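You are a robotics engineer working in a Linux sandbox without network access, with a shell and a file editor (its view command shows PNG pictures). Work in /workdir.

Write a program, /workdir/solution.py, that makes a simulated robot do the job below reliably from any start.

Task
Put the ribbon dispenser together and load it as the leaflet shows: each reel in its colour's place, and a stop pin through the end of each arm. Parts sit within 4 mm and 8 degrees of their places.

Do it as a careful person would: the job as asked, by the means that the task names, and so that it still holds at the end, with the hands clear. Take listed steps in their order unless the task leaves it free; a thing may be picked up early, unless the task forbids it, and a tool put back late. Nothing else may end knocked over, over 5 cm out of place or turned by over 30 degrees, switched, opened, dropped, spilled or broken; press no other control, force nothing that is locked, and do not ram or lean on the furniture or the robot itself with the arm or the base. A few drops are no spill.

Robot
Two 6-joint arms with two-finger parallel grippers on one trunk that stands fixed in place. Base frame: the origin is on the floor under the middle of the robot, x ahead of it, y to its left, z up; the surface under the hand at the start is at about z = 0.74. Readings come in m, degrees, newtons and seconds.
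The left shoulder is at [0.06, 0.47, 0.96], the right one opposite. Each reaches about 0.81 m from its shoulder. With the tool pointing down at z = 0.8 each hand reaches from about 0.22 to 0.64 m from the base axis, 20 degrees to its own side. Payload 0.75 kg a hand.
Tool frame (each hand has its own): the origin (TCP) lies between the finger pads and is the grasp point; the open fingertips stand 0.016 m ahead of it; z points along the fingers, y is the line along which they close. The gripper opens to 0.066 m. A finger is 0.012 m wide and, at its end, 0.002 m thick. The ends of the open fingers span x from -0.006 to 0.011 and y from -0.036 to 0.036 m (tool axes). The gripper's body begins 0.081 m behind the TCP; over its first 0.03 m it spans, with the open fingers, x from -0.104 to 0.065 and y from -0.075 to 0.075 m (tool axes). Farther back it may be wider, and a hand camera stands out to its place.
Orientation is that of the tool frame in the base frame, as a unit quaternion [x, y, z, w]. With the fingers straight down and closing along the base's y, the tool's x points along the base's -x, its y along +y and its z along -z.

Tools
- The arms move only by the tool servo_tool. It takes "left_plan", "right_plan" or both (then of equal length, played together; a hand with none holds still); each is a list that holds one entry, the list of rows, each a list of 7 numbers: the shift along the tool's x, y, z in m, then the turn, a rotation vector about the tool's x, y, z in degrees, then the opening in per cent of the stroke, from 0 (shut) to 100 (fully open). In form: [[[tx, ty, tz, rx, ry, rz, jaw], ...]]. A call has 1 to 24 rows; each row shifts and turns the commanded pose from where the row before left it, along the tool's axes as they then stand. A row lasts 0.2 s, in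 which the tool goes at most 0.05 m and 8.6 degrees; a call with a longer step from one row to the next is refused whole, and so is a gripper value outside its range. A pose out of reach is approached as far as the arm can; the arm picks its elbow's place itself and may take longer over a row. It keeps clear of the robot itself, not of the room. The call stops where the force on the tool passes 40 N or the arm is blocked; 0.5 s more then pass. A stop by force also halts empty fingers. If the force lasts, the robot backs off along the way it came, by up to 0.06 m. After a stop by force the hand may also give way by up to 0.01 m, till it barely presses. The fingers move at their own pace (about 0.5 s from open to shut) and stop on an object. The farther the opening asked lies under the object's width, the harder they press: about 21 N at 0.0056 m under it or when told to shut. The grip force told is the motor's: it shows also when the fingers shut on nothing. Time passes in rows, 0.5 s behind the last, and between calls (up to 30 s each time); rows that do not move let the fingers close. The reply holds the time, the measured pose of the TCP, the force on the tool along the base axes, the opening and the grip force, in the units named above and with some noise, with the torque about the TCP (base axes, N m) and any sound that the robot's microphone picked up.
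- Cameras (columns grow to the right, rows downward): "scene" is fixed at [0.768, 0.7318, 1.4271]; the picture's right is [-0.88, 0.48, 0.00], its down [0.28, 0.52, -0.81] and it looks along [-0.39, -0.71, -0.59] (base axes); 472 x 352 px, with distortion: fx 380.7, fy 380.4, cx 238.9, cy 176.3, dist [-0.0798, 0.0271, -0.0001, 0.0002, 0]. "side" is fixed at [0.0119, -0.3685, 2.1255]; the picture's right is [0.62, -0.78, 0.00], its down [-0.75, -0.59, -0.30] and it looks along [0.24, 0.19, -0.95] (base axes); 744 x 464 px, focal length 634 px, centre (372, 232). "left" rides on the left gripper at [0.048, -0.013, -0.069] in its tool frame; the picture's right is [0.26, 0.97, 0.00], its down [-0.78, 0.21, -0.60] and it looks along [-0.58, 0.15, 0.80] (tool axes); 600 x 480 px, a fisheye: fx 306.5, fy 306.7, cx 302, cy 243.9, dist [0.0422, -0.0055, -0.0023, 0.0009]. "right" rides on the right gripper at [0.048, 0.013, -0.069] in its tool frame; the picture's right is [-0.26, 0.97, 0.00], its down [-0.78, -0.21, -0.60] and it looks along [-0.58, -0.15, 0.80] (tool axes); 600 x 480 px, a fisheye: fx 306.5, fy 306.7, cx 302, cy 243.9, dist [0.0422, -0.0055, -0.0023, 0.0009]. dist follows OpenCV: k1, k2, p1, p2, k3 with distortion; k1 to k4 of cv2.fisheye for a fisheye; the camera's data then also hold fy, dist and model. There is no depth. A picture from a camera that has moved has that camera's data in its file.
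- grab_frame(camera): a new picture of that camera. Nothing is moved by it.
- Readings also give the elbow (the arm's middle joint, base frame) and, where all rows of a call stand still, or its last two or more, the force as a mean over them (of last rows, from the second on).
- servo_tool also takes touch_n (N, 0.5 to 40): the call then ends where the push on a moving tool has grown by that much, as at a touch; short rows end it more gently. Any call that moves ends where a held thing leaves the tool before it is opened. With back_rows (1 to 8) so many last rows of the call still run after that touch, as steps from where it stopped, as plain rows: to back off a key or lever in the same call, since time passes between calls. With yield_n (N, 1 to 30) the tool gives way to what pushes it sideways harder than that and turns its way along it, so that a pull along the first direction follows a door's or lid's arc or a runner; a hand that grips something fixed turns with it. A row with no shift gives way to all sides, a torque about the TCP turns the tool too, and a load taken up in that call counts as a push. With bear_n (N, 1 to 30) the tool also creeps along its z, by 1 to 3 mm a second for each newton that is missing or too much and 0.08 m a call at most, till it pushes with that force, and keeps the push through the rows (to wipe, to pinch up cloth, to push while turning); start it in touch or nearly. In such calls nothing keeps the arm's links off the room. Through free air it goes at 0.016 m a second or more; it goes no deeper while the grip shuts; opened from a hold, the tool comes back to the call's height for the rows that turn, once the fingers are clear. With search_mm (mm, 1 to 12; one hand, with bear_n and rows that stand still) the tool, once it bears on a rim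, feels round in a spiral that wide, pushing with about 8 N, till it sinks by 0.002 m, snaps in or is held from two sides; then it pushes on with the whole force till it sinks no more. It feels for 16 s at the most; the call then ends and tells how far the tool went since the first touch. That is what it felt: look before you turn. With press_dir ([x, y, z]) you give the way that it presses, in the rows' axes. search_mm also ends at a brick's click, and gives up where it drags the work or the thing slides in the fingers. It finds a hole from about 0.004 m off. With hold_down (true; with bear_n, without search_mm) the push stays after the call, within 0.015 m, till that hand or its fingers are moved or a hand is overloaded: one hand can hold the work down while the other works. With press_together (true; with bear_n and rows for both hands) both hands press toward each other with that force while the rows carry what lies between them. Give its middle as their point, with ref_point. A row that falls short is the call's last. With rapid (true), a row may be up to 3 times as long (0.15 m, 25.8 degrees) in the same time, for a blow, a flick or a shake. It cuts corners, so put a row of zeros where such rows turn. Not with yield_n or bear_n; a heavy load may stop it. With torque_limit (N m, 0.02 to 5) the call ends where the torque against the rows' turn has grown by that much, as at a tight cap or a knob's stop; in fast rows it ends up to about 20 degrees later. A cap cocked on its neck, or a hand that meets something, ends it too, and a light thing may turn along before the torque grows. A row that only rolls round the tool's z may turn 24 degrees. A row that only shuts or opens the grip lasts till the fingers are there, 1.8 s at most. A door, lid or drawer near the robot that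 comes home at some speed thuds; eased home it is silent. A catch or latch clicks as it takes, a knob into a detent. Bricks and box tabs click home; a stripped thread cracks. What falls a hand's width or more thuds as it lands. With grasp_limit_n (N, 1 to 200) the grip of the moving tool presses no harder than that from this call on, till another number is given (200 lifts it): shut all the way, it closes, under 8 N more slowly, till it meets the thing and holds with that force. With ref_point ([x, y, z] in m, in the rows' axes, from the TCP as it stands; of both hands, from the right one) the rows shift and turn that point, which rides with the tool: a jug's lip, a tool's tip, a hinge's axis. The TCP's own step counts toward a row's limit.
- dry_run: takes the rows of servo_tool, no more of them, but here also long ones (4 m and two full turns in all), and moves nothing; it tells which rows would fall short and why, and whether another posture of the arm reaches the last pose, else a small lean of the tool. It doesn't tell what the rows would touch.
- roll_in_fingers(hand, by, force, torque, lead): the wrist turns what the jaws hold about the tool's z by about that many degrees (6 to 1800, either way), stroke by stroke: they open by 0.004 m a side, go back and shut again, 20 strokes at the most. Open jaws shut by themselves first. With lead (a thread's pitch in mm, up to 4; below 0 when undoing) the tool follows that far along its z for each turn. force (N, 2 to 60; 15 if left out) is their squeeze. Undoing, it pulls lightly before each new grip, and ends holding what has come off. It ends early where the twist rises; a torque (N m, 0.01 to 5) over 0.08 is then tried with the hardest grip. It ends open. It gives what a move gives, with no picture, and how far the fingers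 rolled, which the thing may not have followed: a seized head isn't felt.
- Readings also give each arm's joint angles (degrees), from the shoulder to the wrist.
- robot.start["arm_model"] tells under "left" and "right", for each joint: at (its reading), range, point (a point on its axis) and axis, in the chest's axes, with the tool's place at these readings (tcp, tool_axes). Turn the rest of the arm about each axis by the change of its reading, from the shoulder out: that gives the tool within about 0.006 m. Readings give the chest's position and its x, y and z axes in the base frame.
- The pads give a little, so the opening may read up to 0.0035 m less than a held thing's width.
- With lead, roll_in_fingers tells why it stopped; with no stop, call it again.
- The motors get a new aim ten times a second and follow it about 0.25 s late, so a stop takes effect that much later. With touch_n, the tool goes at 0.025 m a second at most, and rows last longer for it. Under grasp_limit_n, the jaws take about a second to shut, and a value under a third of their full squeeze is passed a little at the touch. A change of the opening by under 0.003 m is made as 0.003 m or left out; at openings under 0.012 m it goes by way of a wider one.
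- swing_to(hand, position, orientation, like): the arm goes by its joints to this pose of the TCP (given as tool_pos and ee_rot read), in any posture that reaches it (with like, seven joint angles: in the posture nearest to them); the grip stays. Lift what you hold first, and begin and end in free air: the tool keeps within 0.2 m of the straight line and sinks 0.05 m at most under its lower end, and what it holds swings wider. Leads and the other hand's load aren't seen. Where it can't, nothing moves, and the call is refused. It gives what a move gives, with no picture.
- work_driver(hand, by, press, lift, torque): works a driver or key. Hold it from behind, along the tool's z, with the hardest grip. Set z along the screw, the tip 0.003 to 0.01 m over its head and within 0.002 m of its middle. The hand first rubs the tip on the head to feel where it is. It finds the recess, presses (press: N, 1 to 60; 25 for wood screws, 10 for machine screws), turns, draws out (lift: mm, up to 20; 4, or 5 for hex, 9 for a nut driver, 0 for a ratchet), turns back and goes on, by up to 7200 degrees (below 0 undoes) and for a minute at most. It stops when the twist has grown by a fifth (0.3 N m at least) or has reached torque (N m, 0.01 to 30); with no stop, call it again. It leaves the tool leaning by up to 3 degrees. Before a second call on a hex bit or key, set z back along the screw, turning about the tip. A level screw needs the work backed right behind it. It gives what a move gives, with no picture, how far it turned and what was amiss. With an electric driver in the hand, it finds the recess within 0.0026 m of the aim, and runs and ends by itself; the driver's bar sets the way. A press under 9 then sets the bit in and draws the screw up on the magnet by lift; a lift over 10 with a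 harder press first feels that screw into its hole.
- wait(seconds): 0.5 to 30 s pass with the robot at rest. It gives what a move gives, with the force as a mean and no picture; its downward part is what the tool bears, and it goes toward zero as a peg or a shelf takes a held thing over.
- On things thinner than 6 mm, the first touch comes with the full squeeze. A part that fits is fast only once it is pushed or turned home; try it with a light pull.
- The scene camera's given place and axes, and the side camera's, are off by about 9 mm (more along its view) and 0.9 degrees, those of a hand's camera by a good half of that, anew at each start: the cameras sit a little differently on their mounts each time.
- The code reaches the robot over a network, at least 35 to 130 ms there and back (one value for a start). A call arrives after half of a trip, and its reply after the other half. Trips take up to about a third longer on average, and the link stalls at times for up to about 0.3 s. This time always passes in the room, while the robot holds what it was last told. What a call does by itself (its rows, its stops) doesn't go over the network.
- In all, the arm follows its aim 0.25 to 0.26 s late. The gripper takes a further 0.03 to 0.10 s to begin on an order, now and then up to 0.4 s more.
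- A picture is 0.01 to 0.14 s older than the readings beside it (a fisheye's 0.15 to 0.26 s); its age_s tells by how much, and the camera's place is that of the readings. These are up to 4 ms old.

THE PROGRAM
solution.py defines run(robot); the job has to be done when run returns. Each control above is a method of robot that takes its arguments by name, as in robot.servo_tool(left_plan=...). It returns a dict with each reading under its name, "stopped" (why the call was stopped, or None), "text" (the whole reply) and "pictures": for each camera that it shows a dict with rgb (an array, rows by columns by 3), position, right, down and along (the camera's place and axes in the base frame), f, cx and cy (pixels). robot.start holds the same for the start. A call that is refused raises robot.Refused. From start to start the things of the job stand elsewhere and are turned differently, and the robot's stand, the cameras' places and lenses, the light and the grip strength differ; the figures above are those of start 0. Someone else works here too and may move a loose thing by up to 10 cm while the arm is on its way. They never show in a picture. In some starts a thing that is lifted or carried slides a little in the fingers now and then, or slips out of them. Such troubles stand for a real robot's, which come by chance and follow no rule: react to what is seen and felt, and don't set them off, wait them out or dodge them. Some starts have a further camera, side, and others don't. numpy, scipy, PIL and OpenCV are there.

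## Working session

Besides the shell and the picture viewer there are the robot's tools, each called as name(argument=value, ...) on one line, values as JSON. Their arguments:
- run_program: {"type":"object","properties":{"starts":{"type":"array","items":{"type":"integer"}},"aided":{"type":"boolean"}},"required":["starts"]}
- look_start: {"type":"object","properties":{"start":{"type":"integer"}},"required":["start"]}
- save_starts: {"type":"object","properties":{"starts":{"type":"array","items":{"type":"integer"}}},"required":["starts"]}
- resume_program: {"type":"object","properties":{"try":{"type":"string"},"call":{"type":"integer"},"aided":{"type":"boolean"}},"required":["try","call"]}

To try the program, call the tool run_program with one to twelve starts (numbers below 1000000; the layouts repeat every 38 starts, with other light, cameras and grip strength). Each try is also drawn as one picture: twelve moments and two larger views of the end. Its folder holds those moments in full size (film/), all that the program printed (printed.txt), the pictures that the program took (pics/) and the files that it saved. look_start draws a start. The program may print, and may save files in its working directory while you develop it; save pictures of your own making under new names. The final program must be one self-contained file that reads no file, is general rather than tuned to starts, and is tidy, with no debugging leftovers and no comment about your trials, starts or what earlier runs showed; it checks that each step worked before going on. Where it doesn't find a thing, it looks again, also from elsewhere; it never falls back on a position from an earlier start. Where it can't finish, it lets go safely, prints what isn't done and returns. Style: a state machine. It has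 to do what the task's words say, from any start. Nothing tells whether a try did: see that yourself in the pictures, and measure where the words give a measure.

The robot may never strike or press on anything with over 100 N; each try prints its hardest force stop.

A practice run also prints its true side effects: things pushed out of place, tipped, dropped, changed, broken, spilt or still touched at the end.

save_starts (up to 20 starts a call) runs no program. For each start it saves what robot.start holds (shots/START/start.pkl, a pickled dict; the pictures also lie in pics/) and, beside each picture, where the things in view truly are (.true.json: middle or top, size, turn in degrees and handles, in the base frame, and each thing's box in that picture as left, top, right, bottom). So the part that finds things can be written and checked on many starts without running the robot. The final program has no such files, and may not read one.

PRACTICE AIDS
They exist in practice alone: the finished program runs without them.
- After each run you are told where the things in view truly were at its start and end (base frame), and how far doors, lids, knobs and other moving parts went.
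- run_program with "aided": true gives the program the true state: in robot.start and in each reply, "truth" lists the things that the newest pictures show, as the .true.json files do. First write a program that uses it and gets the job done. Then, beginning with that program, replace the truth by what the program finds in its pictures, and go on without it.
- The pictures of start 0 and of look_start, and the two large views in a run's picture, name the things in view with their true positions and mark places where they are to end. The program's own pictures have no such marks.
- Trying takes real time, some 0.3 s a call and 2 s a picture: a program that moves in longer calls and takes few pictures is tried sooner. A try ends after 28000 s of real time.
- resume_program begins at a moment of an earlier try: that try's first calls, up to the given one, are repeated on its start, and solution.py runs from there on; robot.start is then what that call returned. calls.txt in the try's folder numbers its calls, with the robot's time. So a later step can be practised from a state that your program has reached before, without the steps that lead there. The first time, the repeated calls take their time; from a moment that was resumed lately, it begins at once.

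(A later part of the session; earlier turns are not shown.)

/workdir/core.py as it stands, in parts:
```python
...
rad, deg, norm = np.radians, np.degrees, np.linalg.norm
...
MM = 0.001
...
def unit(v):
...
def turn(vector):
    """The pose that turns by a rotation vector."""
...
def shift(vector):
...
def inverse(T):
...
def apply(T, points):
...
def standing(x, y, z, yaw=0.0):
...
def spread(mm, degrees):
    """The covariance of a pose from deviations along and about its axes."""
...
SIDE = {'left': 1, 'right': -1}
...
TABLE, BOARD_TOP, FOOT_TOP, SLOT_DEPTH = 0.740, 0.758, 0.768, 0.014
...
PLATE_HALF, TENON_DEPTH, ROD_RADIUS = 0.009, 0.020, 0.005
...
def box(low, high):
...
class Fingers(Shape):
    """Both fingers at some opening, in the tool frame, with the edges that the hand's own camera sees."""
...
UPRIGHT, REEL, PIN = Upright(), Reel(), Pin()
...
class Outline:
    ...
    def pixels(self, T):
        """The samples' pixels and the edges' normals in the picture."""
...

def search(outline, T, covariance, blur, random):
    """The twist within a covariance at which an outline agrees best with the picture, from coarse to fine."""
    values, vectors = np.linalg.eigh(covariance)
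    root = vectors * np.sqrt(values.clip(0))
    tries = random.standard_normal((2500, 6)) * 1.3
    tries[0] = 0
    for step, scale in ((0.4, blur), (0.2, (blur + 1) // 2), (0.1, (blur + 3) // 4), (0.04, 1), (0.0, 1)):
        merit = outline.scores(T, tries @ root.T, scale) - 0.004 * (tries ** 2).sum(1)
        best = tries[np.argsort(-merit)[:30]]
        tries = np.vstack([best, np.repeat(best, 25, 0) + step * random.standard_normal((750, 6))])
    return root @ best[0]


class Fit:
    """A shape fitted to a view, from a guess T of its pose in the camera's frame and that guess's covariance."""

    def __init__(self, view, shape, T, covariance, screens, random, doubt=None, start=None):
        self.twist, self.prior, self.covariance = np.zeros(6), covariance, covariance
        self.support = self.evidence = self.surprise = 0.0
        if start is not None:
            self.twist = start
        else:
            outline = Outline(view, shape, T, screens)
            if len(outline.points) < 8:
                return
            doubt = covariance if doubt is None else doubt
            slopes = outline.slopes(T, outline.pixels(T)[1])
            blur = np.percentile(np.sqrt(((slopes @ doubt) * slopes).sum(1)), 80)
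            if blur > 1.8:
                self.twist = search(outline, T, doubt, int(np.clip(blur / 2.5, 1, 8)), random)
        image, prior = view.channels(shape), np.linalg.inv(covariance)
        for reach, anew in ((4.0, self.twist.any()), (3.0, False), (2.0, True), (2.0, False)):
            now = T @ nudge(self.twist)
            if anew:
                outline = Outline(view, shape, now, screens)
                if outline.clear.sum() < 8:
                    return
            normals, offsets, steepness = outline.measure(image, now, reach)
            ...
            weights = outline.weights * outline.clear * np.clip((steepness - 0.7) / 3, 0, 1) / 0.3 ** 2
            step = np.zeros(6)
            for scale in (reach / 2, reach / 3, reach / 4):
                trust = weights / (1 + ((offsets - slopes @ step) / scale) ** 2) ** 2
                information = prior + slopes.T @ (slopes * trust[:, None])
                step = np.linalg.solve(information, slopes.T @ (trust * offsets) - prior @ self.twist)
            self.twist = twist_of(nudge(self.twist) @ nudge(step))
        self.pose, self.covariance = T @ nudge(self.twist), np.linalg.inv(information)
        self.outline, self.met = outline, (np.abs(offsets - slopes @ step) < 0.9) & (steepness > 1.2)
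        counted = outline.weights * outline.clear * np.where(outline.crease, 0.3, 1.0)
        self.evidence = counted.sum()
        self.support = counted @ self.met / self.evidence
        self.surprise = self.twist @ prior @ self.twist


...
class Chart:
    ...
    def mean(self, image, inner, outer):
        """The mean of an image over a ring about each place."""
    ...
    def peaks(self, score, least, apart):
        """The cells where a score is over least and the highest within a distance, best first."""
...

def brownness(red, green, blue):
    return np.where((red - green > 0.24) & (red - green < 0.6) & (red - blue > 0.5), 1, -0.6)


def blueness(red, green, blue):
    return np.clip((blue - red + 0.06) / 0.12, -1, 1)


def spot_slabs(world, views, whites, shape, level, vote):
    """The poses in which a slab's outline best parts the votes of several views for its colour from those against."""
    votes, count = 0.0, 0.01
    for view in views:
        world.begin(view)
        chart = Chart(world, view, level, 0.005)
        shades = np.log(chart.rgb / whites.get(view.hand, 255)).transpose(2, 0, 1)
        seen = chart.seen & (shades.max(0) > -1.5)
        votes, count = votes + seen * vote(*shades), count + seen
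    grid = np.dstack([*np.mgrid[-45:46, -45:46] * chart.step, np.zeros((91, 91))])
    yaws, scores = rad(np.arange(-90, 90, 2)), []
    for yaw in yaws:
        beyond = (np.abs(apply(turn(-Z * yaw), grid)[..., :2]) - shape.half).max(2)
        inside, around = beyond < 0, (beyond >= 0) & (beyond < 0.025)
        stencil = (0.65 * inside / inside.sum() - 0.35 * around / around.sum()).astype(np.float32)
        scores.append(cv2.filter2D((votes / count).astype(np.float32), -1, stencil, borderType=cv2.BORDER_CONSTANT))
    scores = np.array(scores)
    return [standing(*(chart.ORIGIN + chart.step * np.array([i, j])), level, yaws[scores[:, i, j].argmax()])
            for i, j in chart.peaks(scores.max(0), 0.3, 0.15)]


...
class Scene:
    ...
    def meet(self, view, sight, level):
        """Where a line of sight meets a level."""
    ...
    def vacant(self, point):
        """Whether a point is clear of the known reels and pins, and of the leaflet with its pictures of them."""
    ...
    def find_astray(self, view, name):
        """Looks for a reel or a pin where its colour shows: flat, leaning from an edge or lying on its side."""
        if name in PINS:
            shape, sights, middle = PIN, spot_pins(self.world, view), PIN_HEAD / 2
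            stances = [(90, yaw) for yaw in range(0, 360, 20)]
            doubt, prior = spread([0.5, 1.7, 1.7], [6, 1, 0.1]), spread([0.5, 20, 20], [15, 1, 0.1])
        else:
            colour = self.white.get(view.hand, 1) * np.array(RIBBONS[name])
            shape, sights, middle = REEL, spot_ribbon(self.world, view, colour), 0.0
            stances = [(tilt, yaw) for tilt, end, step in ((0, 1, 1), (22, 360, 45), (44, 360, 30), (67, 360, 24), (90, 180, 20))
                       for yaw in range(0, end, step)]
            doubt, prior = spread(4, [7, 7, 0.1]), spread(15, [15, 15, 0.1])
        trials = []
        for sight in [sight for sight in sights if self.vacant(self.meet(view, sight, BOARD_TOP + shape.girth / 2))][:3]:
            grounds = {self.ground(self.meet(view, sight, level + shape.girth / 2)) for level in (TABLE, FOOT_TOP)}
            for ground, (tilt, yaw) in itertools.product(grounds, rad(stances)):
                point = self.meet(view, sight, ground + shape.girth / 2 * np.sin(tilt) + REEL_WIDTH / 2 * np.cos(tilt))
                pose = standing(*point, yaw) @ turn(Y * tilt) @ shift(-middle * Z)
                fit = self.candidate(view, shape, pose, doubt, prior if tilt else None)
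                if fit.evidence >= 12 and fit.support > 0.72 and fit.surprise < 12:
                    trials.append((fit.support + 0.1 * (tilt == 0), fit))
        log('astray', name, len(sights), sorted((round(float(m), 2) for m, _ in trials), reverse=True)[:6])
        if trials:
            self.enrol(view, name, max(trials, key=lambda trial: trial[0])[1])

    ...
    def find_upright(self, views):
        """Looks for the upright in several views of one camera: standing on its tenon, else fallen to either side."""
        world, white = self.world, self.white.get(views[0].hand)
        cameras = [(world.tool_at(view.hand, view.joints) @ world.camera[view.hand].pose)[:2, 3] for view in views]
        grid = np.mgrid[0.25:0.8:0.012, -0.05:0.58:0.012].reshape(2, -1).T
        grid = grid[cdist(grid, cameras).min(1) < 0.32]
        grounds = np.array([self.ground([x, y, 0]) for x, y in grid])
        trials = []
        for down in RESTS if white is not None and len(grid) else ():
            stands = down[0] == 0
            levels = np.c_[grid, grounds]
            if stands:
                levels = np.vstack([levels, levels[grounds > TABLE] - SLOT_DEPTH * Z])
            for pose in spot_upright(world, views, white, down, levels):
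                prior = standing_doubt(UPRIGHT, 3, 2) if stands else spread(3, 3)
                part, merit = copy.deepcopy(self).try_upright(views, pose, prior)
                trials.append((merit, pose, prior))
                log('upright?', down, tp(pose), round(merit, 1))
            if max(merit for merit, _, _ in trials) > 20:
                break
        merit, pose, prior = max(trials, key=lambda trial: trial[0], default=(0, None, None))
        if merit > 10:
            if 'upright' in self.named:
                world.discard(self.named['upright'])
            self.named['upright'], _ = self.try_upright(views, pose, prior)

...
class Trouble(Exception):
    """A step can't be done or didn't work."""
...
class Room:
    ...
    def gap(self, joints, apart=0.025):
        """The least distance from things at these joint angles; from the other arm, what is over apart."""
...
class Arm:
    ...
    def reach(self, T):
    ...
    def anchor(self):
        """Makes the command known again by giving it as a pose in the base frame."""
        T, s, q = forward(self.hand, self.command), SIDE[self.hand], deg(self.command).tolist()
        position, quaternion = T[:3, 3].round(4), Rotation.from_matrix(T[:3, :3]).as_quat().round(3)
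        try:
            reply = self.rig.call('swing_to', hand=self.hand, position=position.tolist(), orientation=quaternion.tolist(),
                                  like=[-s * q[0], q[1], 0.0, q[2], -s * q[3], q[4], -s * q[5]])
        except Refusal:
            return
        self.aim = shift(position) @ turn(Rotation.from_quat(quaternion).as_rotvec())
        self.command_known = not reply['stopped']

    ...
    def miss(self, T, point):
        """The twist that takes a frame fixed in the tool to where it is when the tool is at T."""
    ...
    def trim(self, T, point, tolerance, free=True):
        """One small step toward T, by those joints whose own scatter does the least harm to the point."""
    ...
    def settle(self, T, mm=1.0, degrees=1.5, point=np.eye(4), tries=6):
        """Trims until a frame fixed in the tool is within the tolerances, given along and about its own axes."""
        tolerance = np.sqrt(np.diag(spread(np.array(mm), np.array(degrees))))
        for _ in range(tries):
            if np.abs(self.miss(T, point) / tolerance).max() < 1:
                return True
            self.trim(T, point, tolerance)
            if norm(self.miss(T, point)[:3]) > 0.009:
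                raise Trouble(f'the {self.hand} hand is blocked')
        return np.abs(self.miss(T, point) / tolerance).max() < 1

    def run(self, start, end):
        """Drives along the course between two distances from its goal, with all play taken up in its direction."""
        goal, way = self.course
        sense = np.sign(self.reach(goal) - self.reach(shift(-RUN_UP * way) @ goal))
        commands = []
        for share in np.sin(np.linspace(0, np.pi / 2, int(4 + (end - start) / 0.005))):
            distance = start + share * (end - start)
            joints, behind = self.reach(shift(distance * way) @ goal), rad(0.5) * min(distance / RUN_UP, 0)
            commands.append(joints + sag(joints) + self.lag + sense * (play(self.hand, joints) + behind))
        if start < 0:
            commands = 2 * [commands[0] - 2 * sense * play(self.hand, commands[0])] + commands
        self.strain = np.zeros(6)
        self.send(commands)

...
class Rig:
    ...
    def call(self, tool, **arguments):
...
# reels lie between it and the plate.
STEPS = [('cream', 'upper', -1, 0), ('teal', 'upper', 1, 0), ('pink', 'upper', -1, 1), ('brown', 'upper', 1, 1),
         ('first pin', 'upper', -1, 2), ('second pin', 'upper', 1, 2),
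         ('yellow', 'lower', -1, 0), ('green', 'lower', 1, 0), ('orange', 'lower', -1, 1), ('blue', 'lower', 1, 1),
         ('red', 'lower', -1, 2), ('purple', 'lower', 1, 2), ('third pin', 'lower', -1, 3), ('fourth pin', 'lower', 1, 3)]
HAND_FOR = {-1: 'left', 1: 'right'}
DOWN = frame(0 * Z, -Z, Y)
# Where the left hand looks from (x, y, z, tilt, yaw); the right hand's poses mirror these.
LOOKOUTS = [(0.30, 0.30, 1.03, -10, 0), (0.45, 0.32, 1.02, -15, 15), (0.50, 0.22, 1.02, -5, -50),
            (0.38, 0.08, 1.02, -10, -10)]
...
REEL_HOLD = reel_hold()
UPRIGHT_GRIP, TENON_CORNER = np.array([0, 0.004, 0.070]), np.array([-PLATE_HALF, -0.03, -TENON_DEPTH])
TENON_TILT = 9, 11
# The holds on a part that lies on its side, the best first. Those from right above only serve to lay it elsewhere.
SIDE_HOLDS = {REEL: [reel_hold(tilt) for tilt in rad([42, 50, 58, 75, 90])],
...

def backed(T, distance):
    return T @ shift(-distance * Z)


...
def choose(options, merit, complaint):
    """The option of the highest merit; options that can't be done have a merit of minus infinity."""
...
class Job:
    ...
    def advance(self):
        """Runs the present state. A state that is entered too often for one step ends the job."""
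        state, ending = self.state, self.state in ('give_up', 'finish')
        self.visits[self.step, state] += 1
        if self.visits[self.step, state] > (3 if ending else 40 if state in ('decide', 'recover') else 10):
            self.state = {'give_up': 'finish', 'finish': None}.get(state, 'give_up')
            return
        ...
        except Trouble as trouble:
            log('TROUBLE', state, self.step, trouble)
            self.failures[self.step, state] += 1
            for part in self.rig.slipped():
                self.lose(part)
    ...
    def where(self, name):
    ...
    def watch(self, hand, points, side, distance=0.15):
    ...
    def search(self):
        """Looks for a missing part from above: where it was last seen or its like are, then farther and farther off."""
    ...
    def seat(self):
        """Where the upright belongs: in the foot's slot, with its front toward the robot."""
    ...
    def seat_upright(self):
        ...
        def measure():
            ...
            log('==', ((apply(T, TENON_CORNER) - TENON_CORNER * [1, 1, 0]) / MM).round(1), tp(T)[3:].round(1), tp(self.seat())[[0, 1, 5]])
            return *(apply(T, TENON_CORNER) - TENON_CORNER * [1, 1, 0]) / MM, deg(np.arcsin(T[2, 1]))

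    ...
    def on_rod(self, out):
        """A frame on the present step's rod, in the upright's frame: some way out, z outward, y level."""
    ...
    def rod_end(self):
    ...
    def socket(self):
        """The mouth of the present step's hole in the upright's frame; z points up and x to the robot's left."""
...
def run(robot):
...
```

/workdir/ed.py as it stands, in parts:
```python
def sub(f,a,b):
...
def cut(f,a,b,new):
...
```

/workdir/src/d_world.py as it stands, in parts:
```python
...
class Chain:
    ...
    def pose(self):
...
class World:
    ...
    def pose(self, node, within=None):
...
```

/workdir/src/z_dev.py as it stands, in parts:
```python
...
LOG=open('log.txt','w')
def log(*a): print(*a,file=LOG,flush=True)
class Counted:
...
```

```bash
cd /workdir && grep -n "settle(" src/*.py | cut -c1-140; python3 - <<'E'
import glob,re,numpy as np
rows=[]
for f in glob.glob('runs/04[6-9]*/log.txt')+glob.glob('runs/05*/log.txt'):
    for l in open(f):
        m=re.match(r'\s+trim \[(.*)\] -> \[(.*)\]',l)
        if m:
            a,b=(np.array(x.split(),float) for x in m.groups()); rows.append((np.linalg.norm(a[:3]),np.linalg.norm(b[:3]),f))
print(len(rows))
for a,b,f in rows:
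    if b>3.5 and b>0.8*a: print(round(a,1),round(b,1),f)
E
awk 'length>120 {print FILENAME": "FNR": "length}' src/[a-y]*.py | wc -l; python3 -m pyflakes core.py 2>&1 | head
```

```text
src/f_motion.py:257:    def settle(self, T, mm=1.0, degrees=1.5, point=np.eye(4), tries=6):
src/g_job.py:202:        arm.settle(raised(place @ inverse(part.pose), 0.008), mm=3, degrees=1.5)
src/g_job.py:391:        arm.settle(raised(start @ hold, 0.018), mm=[1.5, 1.5, 3], degrees=3)
src/g_job.py:451:        arm.settle(self.where('upright') @ tip @ hold, mm=[3, 1, 3], degrees=2)
src/g_job.py:504:        arm.settle(at([4, 7, 3], *TENON_TILT), mm=[1.2, 2, 1.2], degrees=[1, 1, 0.7], point=upright.pose @ shift(TENON_CORN
src/g_job.py:576:        arm.settle(grasp(0.022), mm=2.5, degrees=3)
src/g_job.py:578:        arm.settle(grasp(0), mm=[1.2, 2, 1.2] if part.shape is REEL else 1.0, degrees=3, tries=5)
src/g_job.py:637:        taker.settle(self.where(name) @ shift(-0.022 * Z) @ hold, mm=2, degrees=3)
src/g_job.py:639:        taker.settle(self.where(name) @ hold, mm=1.5, degrees=3, tries=3)
424
1.4 4.7 runs/049_start248/log.txt
1.6 3.6 runs/049_start247/log.txt
2.2 4.0 runs/049_start244/log.txt
1.3 4.8 runs/046_start37/log.txt
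2.1 6.2 runs/049_start233/log.txt
1.6 4.6 runs/049_start233/log.txt
4.6 4.3 runs/049_start233/log.txt
1.9 4.4 runs/046_start29/log.txt
6.7 6.5 runs/055_start4/log.txt
2.9 3.6 runs/055_start4/log.txt
3.4 3.9 runs/050_start236/log.txt
5.5 5.4 runs/055_start25/log.txt
5.4 6.0 runs/055_start25/log.txt
6.0 6.0 runs/055_start25/log.txt
6.0 6.3 runs/055_start25/log.txt
6.3 6.3 runs/055_start25/log.txt
24
python3.13: No module named pyflakes
```

```bash
cd /workdir && awk 'length>120 && $0 !~ /^ *log\(/ {print FILENAME":"FNR": "$0}' src/[a-y]*.py; python3 - <<'E'
import re,ast
src=open('/workdir/core.py').read()
src2=''.join(l for l in src.splitlines(True) if not l.lstrip().startswith('log('))
t=ast.parse(src2)
names=[n.name for n in ast.walk(t) if isinstance(n,(ast.FunctionDef,ast.ClassDef))]
for n in t.body:
    if isinstance(n,ast.Assign):
        names+=[x.id for tg in n.targets for x in ast.walk(tg) if isinstance(x,ast.Name)]
for n in set(names):
    if len(re.findall(r'\b'+n+r'\b',src2))<2: print('unused',n)
for f in ast.walk(t):
    if isinstance(f,ast.FunctionDef):
        st={x.id for x in ast.walk(f) if isinstance(x,ast.Name) and isinstance(x.ctx,ast.Store)}|{a.arg for a in f.args.args}
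        ld={x.id for x in ast.walk(f) if isinstance(x,ast.Name) and isinstance(x.ctx,ast.Load)}
        u=st-ld-{'_','self'}
        if u: print(f.name,u)
at={x.attr for x in ast.walk(t) if isinstance(x,ast.Attribute) and isinstance(x.ctx,ast.Store)}
al={x.attr for x in ast.walk(t) if isinstance(x,ast.Attribute) and isinstance(x.ctx,ast.Load)}
print(at-al)
E
```

```text
src/c_vision.py:47:         """For eight directions of an edge's normal: how surely (0 to 255) such an edge runs within about blur pixels."""
src/d_world.py:15:     """The covariance of a slide over a level top, for a part at the pose T; a round one shows no turn about its axis."""
src/d_world.py:156:         solids += [(inverse(self.camera[hand].pose), planes, shrink) for planes in Fingers(self.chain[hand].width).solids]
src/e_finding.py:59:     return [chart.sights[cell] for cell in chart.peaks(score * (chart.mean(chart.seen, 0, 0.03) > 0.8), 0.25, 0.02)[:10]]
src/e_finding.py:209:         return any(part.shape is shape and self.outcome.get(part) and norm(self.world.pose(part)[:2, 3] - point[:2]) < distance
src/e_finding.py:248:             stances = [(tilt, yaw) for tilt, end, step in ((0, 1, 1), (22, 360, 45), (44, 360, 30), (67, 360, 24), (90, 180, 20))
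src/e_finding.py:252:         for sight in [sight for sight in sights if self.vacant(self.meet(view, sight, BOARD_TOP + shape.girth / 2))][:3]:
src/f_motion.py:203:             reply = self.rig.call('swing_to', hand=self.hand, position=position.tolist(), orientation=quaternion.tolist(),
src/g_job.py:10:          ('red', 'lower', -1, 2), ('purple', 'lower', 1, 2), ('third pin', 'lower', -1, 3), ('fourth pin', 'lower', 1, 3)]
src/g_job.py:61:     """The upright's pose on the foot with its tenon's corner some mm from that of the slot's mouth, tilted by degrees."""
src/g_job.py:62:     return shift(TENON_CORNER * [1, 1, 0] + np.array(mm) * MM) @ turn(rad([forward, -sideways, 0])) @ shift(-TENON_CORNER)
src/g_job.py:154:         """Takes in that a part has left the fingers. If it was nearly in its place it is sought there first, else below."""
src/g_job.py:157:         place = {UPRIGHT: np.eye(4), PIN: self.socket(), REEL: self.on_rod(min(abs(point[0]), self.rod_end()))}[part.shape]
src/g_job.py:194:             return ease + 100 * min(0.014, *(room.gap(arm.reach(T)) for T in poses[1::2])) - abs(arm.reach(poses[1])[5]) / 50
src/g_job.py:197:         place, = choose([(board @ standing(x, y, 0, spin) @ rest,) for x, y, spin in spots], merit, 'there is no free spot')
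src/g_job.py:363:         """Slides and turns the foot on the table, with the fingertips in its slot, till the slot points at the robot."""
src/g_job.py:495:         self.watch('right', apply(self.seat(), box([0.0095, -0.03, 0.001], [0.0096, 0.03, 0.015])), unit([-0.7, -0.7, 0.5]))
src/g_job.py:504:         arm.settle(at([4, 7, 3], *TENON_TILT), mm=[1.2, 2, 1.2], degrees=[1, 1, 0.7], point=upright.pose @ shift(TENON_CORNER))
src/g_job.py:565:             hand, k, turned = choose(list(itertools.product(hands, range(len(holds)), turns)), merit, f'the {name} is out of reach')
src/g_job.py:615:         """Passes a reel to the hand on the side of its rod, which takes it from behind, a quarter turn further round."""
src/g_job.py:650:         """Brings the reel down in front of its rod, which it hides from there, and slides it on as far as the hand can."""
src/g_job.py:731:         self.watch(hand, apply(self.where('upright') @ self.socket(), [[0.008 * SIDE[hand], 0, z] for z in (0.002, 0.03)]),
blueness {'green'}
edges {'eye'}
edges {'eye'}
edges {'eye'}
find_upright {'part'}
{'outline'}
```

```bash
cd /workdir && cp -r src /tmp/src_055 && cat > e_tmp.py <<'E'
from ed import *
sub('c_vision.py','"""For eight directions of an edge\'s normal: how surely (0 to 255) such an edge runs within about blur pixels."""',
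    '"""For eight directions of an edge: how surely (0 to 255) such an edge runs within about blur pixels."""')
sub('c_vision.py',"""        self.outline, self.met = outline, (np.abs(offsets - slopes @ step) < 0.9) & (steepness > 1.2)
""","""        met = (np.abs(offsets - slopes @ step) < 0.9) & (steepness > 1.2)
        dev(self, outline=outline, met=met)
""")
sub('c_vision.py',"counted @ self.met","counted @ met")
sub('c_vision.py',"def search(outline,","def best_twist(outline,")
sub('c_vision.py',"self.twist = search(outline,","self.twist = best_twist(outline,")
sub('c_vision.py','''    """A shape fitted to a view, from a guess T of its pose in the camera's frame and that guess's covariance."""
''','''    """A shape fitted to a view, from a guess T of its pose in the camera's frame and that guess's covariance.

    evidence is how much of its outline should show, support the share of that which does, and surprise the
    squared distance from the guess in standard deviations."""
''')
sub('d_world.py','"""The covariance of a slide over a level top, for a part at the pose T; a round one shows no turn about its axis."""',
    '"""The covariance of a slide over a level top, for a part at the pose T; a round one shows no spin."""')
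sub('d_world.py',"""        solids += [(inverse(self.camera[hand].pose), planes, shrink) for planes in Fingers(self.chain[hand].width).solids]
""","""        own = inverse(self.camera[hand].pose)
        solids += [(own, planes, shrink) for planes in Fingers(self.chain[hand].width).solids]
""")
sub('e_finding.py',"""    return [chart.sights[cell] for cell in chart.peaks(score * (chart.mean(chart.seen, 0, 0.03) > 0.8), 0.25, 0.02)[:10]]
""","""    seen = chart.mean(chart.seen, 0, 0.03) > 0.8
    return [chart.sights[cell] for cell in chart.peaks(score * seen, 0.25, 0.02)[:10]]
""")
sub('e_finding.py',"""        return any(part.shape is shape and self.outcome.get(part) and norm(self.world.pose(part)[:2, 3] - point[:2]) < distance
                   for part in self.world.parts)
""","""        return any(norm(self.world.pose(part)[:2, 3] - point[:2]) < distance
                   for part in self.world.parts if part.shape is shape and self.outcome.get(part))
""")
sub('e_finding.py',"""            stances = [(tilt, yaw) for tilt, end, step in ((0, 1, 1), (22, 360, 45), (44, 360, 30), (67, 360, 24), (90, 180, 20))
                       for yaw in range(0, end, step)]
""","""            tilts = (0, 1, 1), (22, 360, 45), (44, 360, 30), (67, 360, 24), (90, 180, 20)
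            stances = [(tilt, yaw) for tilt, end, step in tilts for yaw in range(0, end, step)]
""")
sub('e_finding.py',"""        trials = []
        for sight in [sight for sight in sights if self.vacant(self.meet(view, sight, BOARD_TOP + shape.girth / 2))][:3]:
""","""        trials, sights = [], [s for s in sights if self.vacant(self.meet(view, s, BOARD_TOP + shape.girth / 2))]
        for sight in sights[:3]:
""")
sub('e_finding.py',"part, merit = copy.deepcopy(self).try_upright","_, merit = copy.deepcopy(self).try_upright")
sub('e_finding.py','''def brownness(red, green, blue):
''','''def brownness(shades):
    red, green, blue = shades
''')
sub('e_finding.py','''def blueness(red, green, blue):
''','''def blueness(shades):
    red, _, blue = shades
''')
sub('e_finding.py',"vote(*shades)","vote(shades)")
sub('f_motion.py',"""        position, quaternion = T[:3, 3].round(4), Rotation.from_matrix(T[:3, :3]).as_quat().round(3)
        try:
            reply = self.rig.call('swing_to', hand=self.hand, position=position.tolist(), orientation=quaternion.tolist(),
""","""        position, quaternion = T[:3, 3].round(4).tolist(), Rotation.from_matrix(T[:3, :3]).as_quat().round(3).tolist()
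        try:
            reply = self.rig.call('swing_to', hand=self.hand, position=position, orientation=quaternion,
""")
cut('f_motion.py','        """Trims until a frame fixed in the tool is within the tolerances, given along and about its own axes."""','    def run(self, start, end):',
'''        """Trims until a frame fixed in the tool is within the tolerances, given along and about its own axes, or
        until something holds it off."""
        tolerance = np.sqrt(np.diag(spread(np.array(mm), np.array(degrees))))
        for _ in range(tries):
            before = self.miss(T, point)
            if np.abs(before / tolerance).max() < 1:
                return
            self.trim(T, point, tolerance)
            after = self.miss(T, point)[:3]
            if norm(after) > 0.009:
                raise Trouble(f'the {self.hand} hand is blocked')
            if norm(after) > 0.0045 and norm(after - before[:3]) < 0.0015:
                return

''')
cut('g_job.py',"STEPS = [","HAND_FOR =","""STEPS = [('cream', 'upper', -1, 0), ('teal', 'upper', 1, 0),
         ('pink', 'upper', -1, 1), ('brown', 'upper', 1, 1),
         ('first pin', 'upper', -1, 2), ('second pin', 'upper', 1, 2),
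         ('yellow', 'lower', -1, 0), ('green', 'lower', 1, 0),
         ('orange', 'lower', -1, 1), ('blue', 'lower', 1, 1),
         ('red', 'lower', -1, 2), ('purple', 'lower', 1, 2),
         ('third pin', 'lower', -1, 3), ('fourth pin', 'lower', 1, 3)]
""")
cut('g_job.py','''    """The upright's pose on the foot with its tenon's corner''','def backed(','''    """The upright's pose on the foot, with its tenon's corner some mm from the slot's and tilted by some degrees."""
    corner = SLOT_CORNER + np.array(mm) * MM
    return shift(corner) @ turn(rad([forward, -sideways, 0])) @ shift(-TENON_CORNER)


''')
sub('g_job.py',"""UPRIGHT_GRIP, TENON_CORNER = np.array([0, 0.004, 0.070]), np.array([-PLATE_HALF, -0.03, -TENON_DEPTH])
TENON_TILT = 9, 11
""","""UPRIGHT_GRIP = np.array([0, 0.004, 0.070])
SLOT_CORNER, TENON_CORNER = np.array([-PLATE_HALF, -0.03, 0]), np.array([-PLATE_HALF, -0.03, -TENON_DEPTH])
TENON_TILT = 9, 11
""")
sub('g_job.py',"return *(apply(T, TENON_CORNER) - TENON_CORNER * [1, 1, 0]) / MM,","return *(apply(T, TENON_CORNER) - SLOT_CORNER) / MM,")
sub('g_job.py','"""Takes in that a part has left the fingers. If it was nearly in its place it is sought there first, else below."""',
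    '"""Takes in that a part has left the fingers: it is sought in its place if it was nearly there, else below."""')
sub('g_job.py',"""        place = {UPRIGHT: np.eye(4), PIN: self.socket(), REEL: self.on_rod(min(abs(point[0]), self.rod_end()))}[part.shape]
""","""        out = min(abs(point[0]), self.rod_end())
        place = {UPRIGHT: np.eye(4), PIN: self.socket(), REEL: self.on_rod(out)}[part.shape]
""")
sub('g_job.py',"""            return ease + 100 * min(0.014, *(room.gap(arm.reach(T)) for T in poses[1::2])) - abs(arm.reach(poses[1])[5]) / 50
""","""            down, later = arm.reach(poses[1]), arm.reach(poses[3])
            return ease + 100 * min(0.014, room.gap(down), room.gap(later)) - abs(down[5]) / 50
""")
sub('g_job.py',"""        place, = choose([(board @ standing(x, y, 0, spin) @ rest,) for x, y, spin in spots], merit, 'there is no free spot')
""","""        places = [(board @ standing(x, y, 0, spin) @ rest,) for x, y, spin in spots]
        place, = choose(places, merit, 'there is no free spot')
""")
sub('g_job.py','"""Slides and turns the foot on the table, with the fingertips in its slot, till the slot points at the robot."""',
    '"""Slides and turns the foot, with the fingertips in its slot, till the slot points at the robot."""')
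sub('g_job.py',"""        self.watch('right', apply(self.seat(), box([0.0095, -0.03, 0.001], [0.0096, 0.03, 0.015])), unit([-0.7, -0.7, 0.5]))
""","""        over_slot = apply(self.seat(), box([0.0095, -0.03, 0.001], [0.0096, 0.03, 0.015]))
        self.watch('right', over_slot, unit([-0.7, -0.7, 0.5]))
""")
sub('g_job.py',"""        arm.settle(at([4, 7, 3], *TENON_TILT), mm=[1.2, 2, 1.2], degrees=[1, 1, 0.7], point=upright.pose @ shift(TENON_CORNER))
""","""        corner = upright.pose @ shift(TENON_CORNER)
        arm.settle(at([4, 7, 3], *TENON_TILT), mm=[1.2, 2, 1.2], degrees=[1, 1, 0.7], point=corner)
""")
sub('g_job.py',"""        try:
            hand, k, turned = choose(list(itertools.product(hands, range(len(holds)), turns)), merit, f'the {name} is out of reach')
""","""        options = list(itertools.product(hands, range(len(holds)), turns))
        try:
            hand, k, turned = choose(options, merit, f'the {name} is out of reach')
""")
sub('g_job.py','"""Passes a reel to the hand on the side of its rod, which takes it from behind, a quarter turn further round."""',
    '"""Passes a reel to the hand on its rod\'s side, which takes it from behind, a quarter turn further round."""')
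sub('g_job.py','"""Brings the reel down in front of its rod, which it hides from there, and slides it on as far as the hand can."""',
    '"""Lines the reel up with its rod and slides it on as far as the hand can."""')
sub('g_job.py',"""        self.watch(hand, apply(self.where('upright') @ self.socket(), [[0.008 * SIDE[hand], 0, z] for z in (0.002, 0.03)]),
                   unit([-0.3, SIDE[hand], 0.6]), distance)
""","""        points = apply(self.where('upright') @ self.socket(), [[0.008 * SIDE[hand], 0, z] for z in (0.002, 0.03)])
        self.watch(hand, points, unit([-0.3, SIDE[hand], 0.6]), distance)
""")
sub('g_job.py',"""            log('TROUBLE', state, self.step, trouble)
""","""            log('TROUBLE', state, self.step, trouble)
            print(f'In the state {state}: {trouble}.')
""")
E
python3 e_tmp.py && cat > build.py <<'E'
import sys,glob
src=''.join(open(f).read() for f in sorted(glob.glob('/workdir/src/[a-y]_*.py')))
stub='\n\ndef dev(o,**k): o.__dict__.update(k)\n'
open('/workdir/core.py','w').write(src+stub)
if len(sys.argv)>1:
    if sys.argv[1]=='final': open('/workdir/solution.py','w').write(''.join(l for l in src.splitlines(True) if not l.lstrip().startswith(('log(','dev('))))
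    else: open('/workdir/solution.py','w').write(src+stub+'\n\n'+open('/workdir/src/z_dev.py').read()+'\n\n'+open(sys.argv[1]).read())
E
python3 build.py final && python3 -c "import solution" && grep -n "log(\|tp(\|dev(" solution.py; awk 'length>120 {print FNR": "$0}' solution.py; wc solution.py; grep -n "search(" t*.py ck.py sv.py | head -3
sed -i 's/^def log(\*a): print(\*a,file=LOG,flush=True)/def log(*a): print(*a,file=LOG,flush=True)/' src/z_dev.py; python3 build.py exp.py && python3 -c "import solution"
```

```text
894:        shades = np.log(chart.rgb / whites.get(view.hand, 255)).transpose(2, 0, 1)
925:        red, green, blue = np.log((cv2.blur(view.rgb, (3, 3)) + 1.0) / white).transpose(2, 0, 1)
  2379  14064 115283 solution.py
t36.py:10:    m=re.search(r'STATE take_upright 0 at call (\d+)',open(f).read())
t38.py:9:        done.add(m[3]); n=[int(re.search(r'at call (\d+)',x)[1]) for x in L[:i] if x.startswith('STATE')][-1]
```

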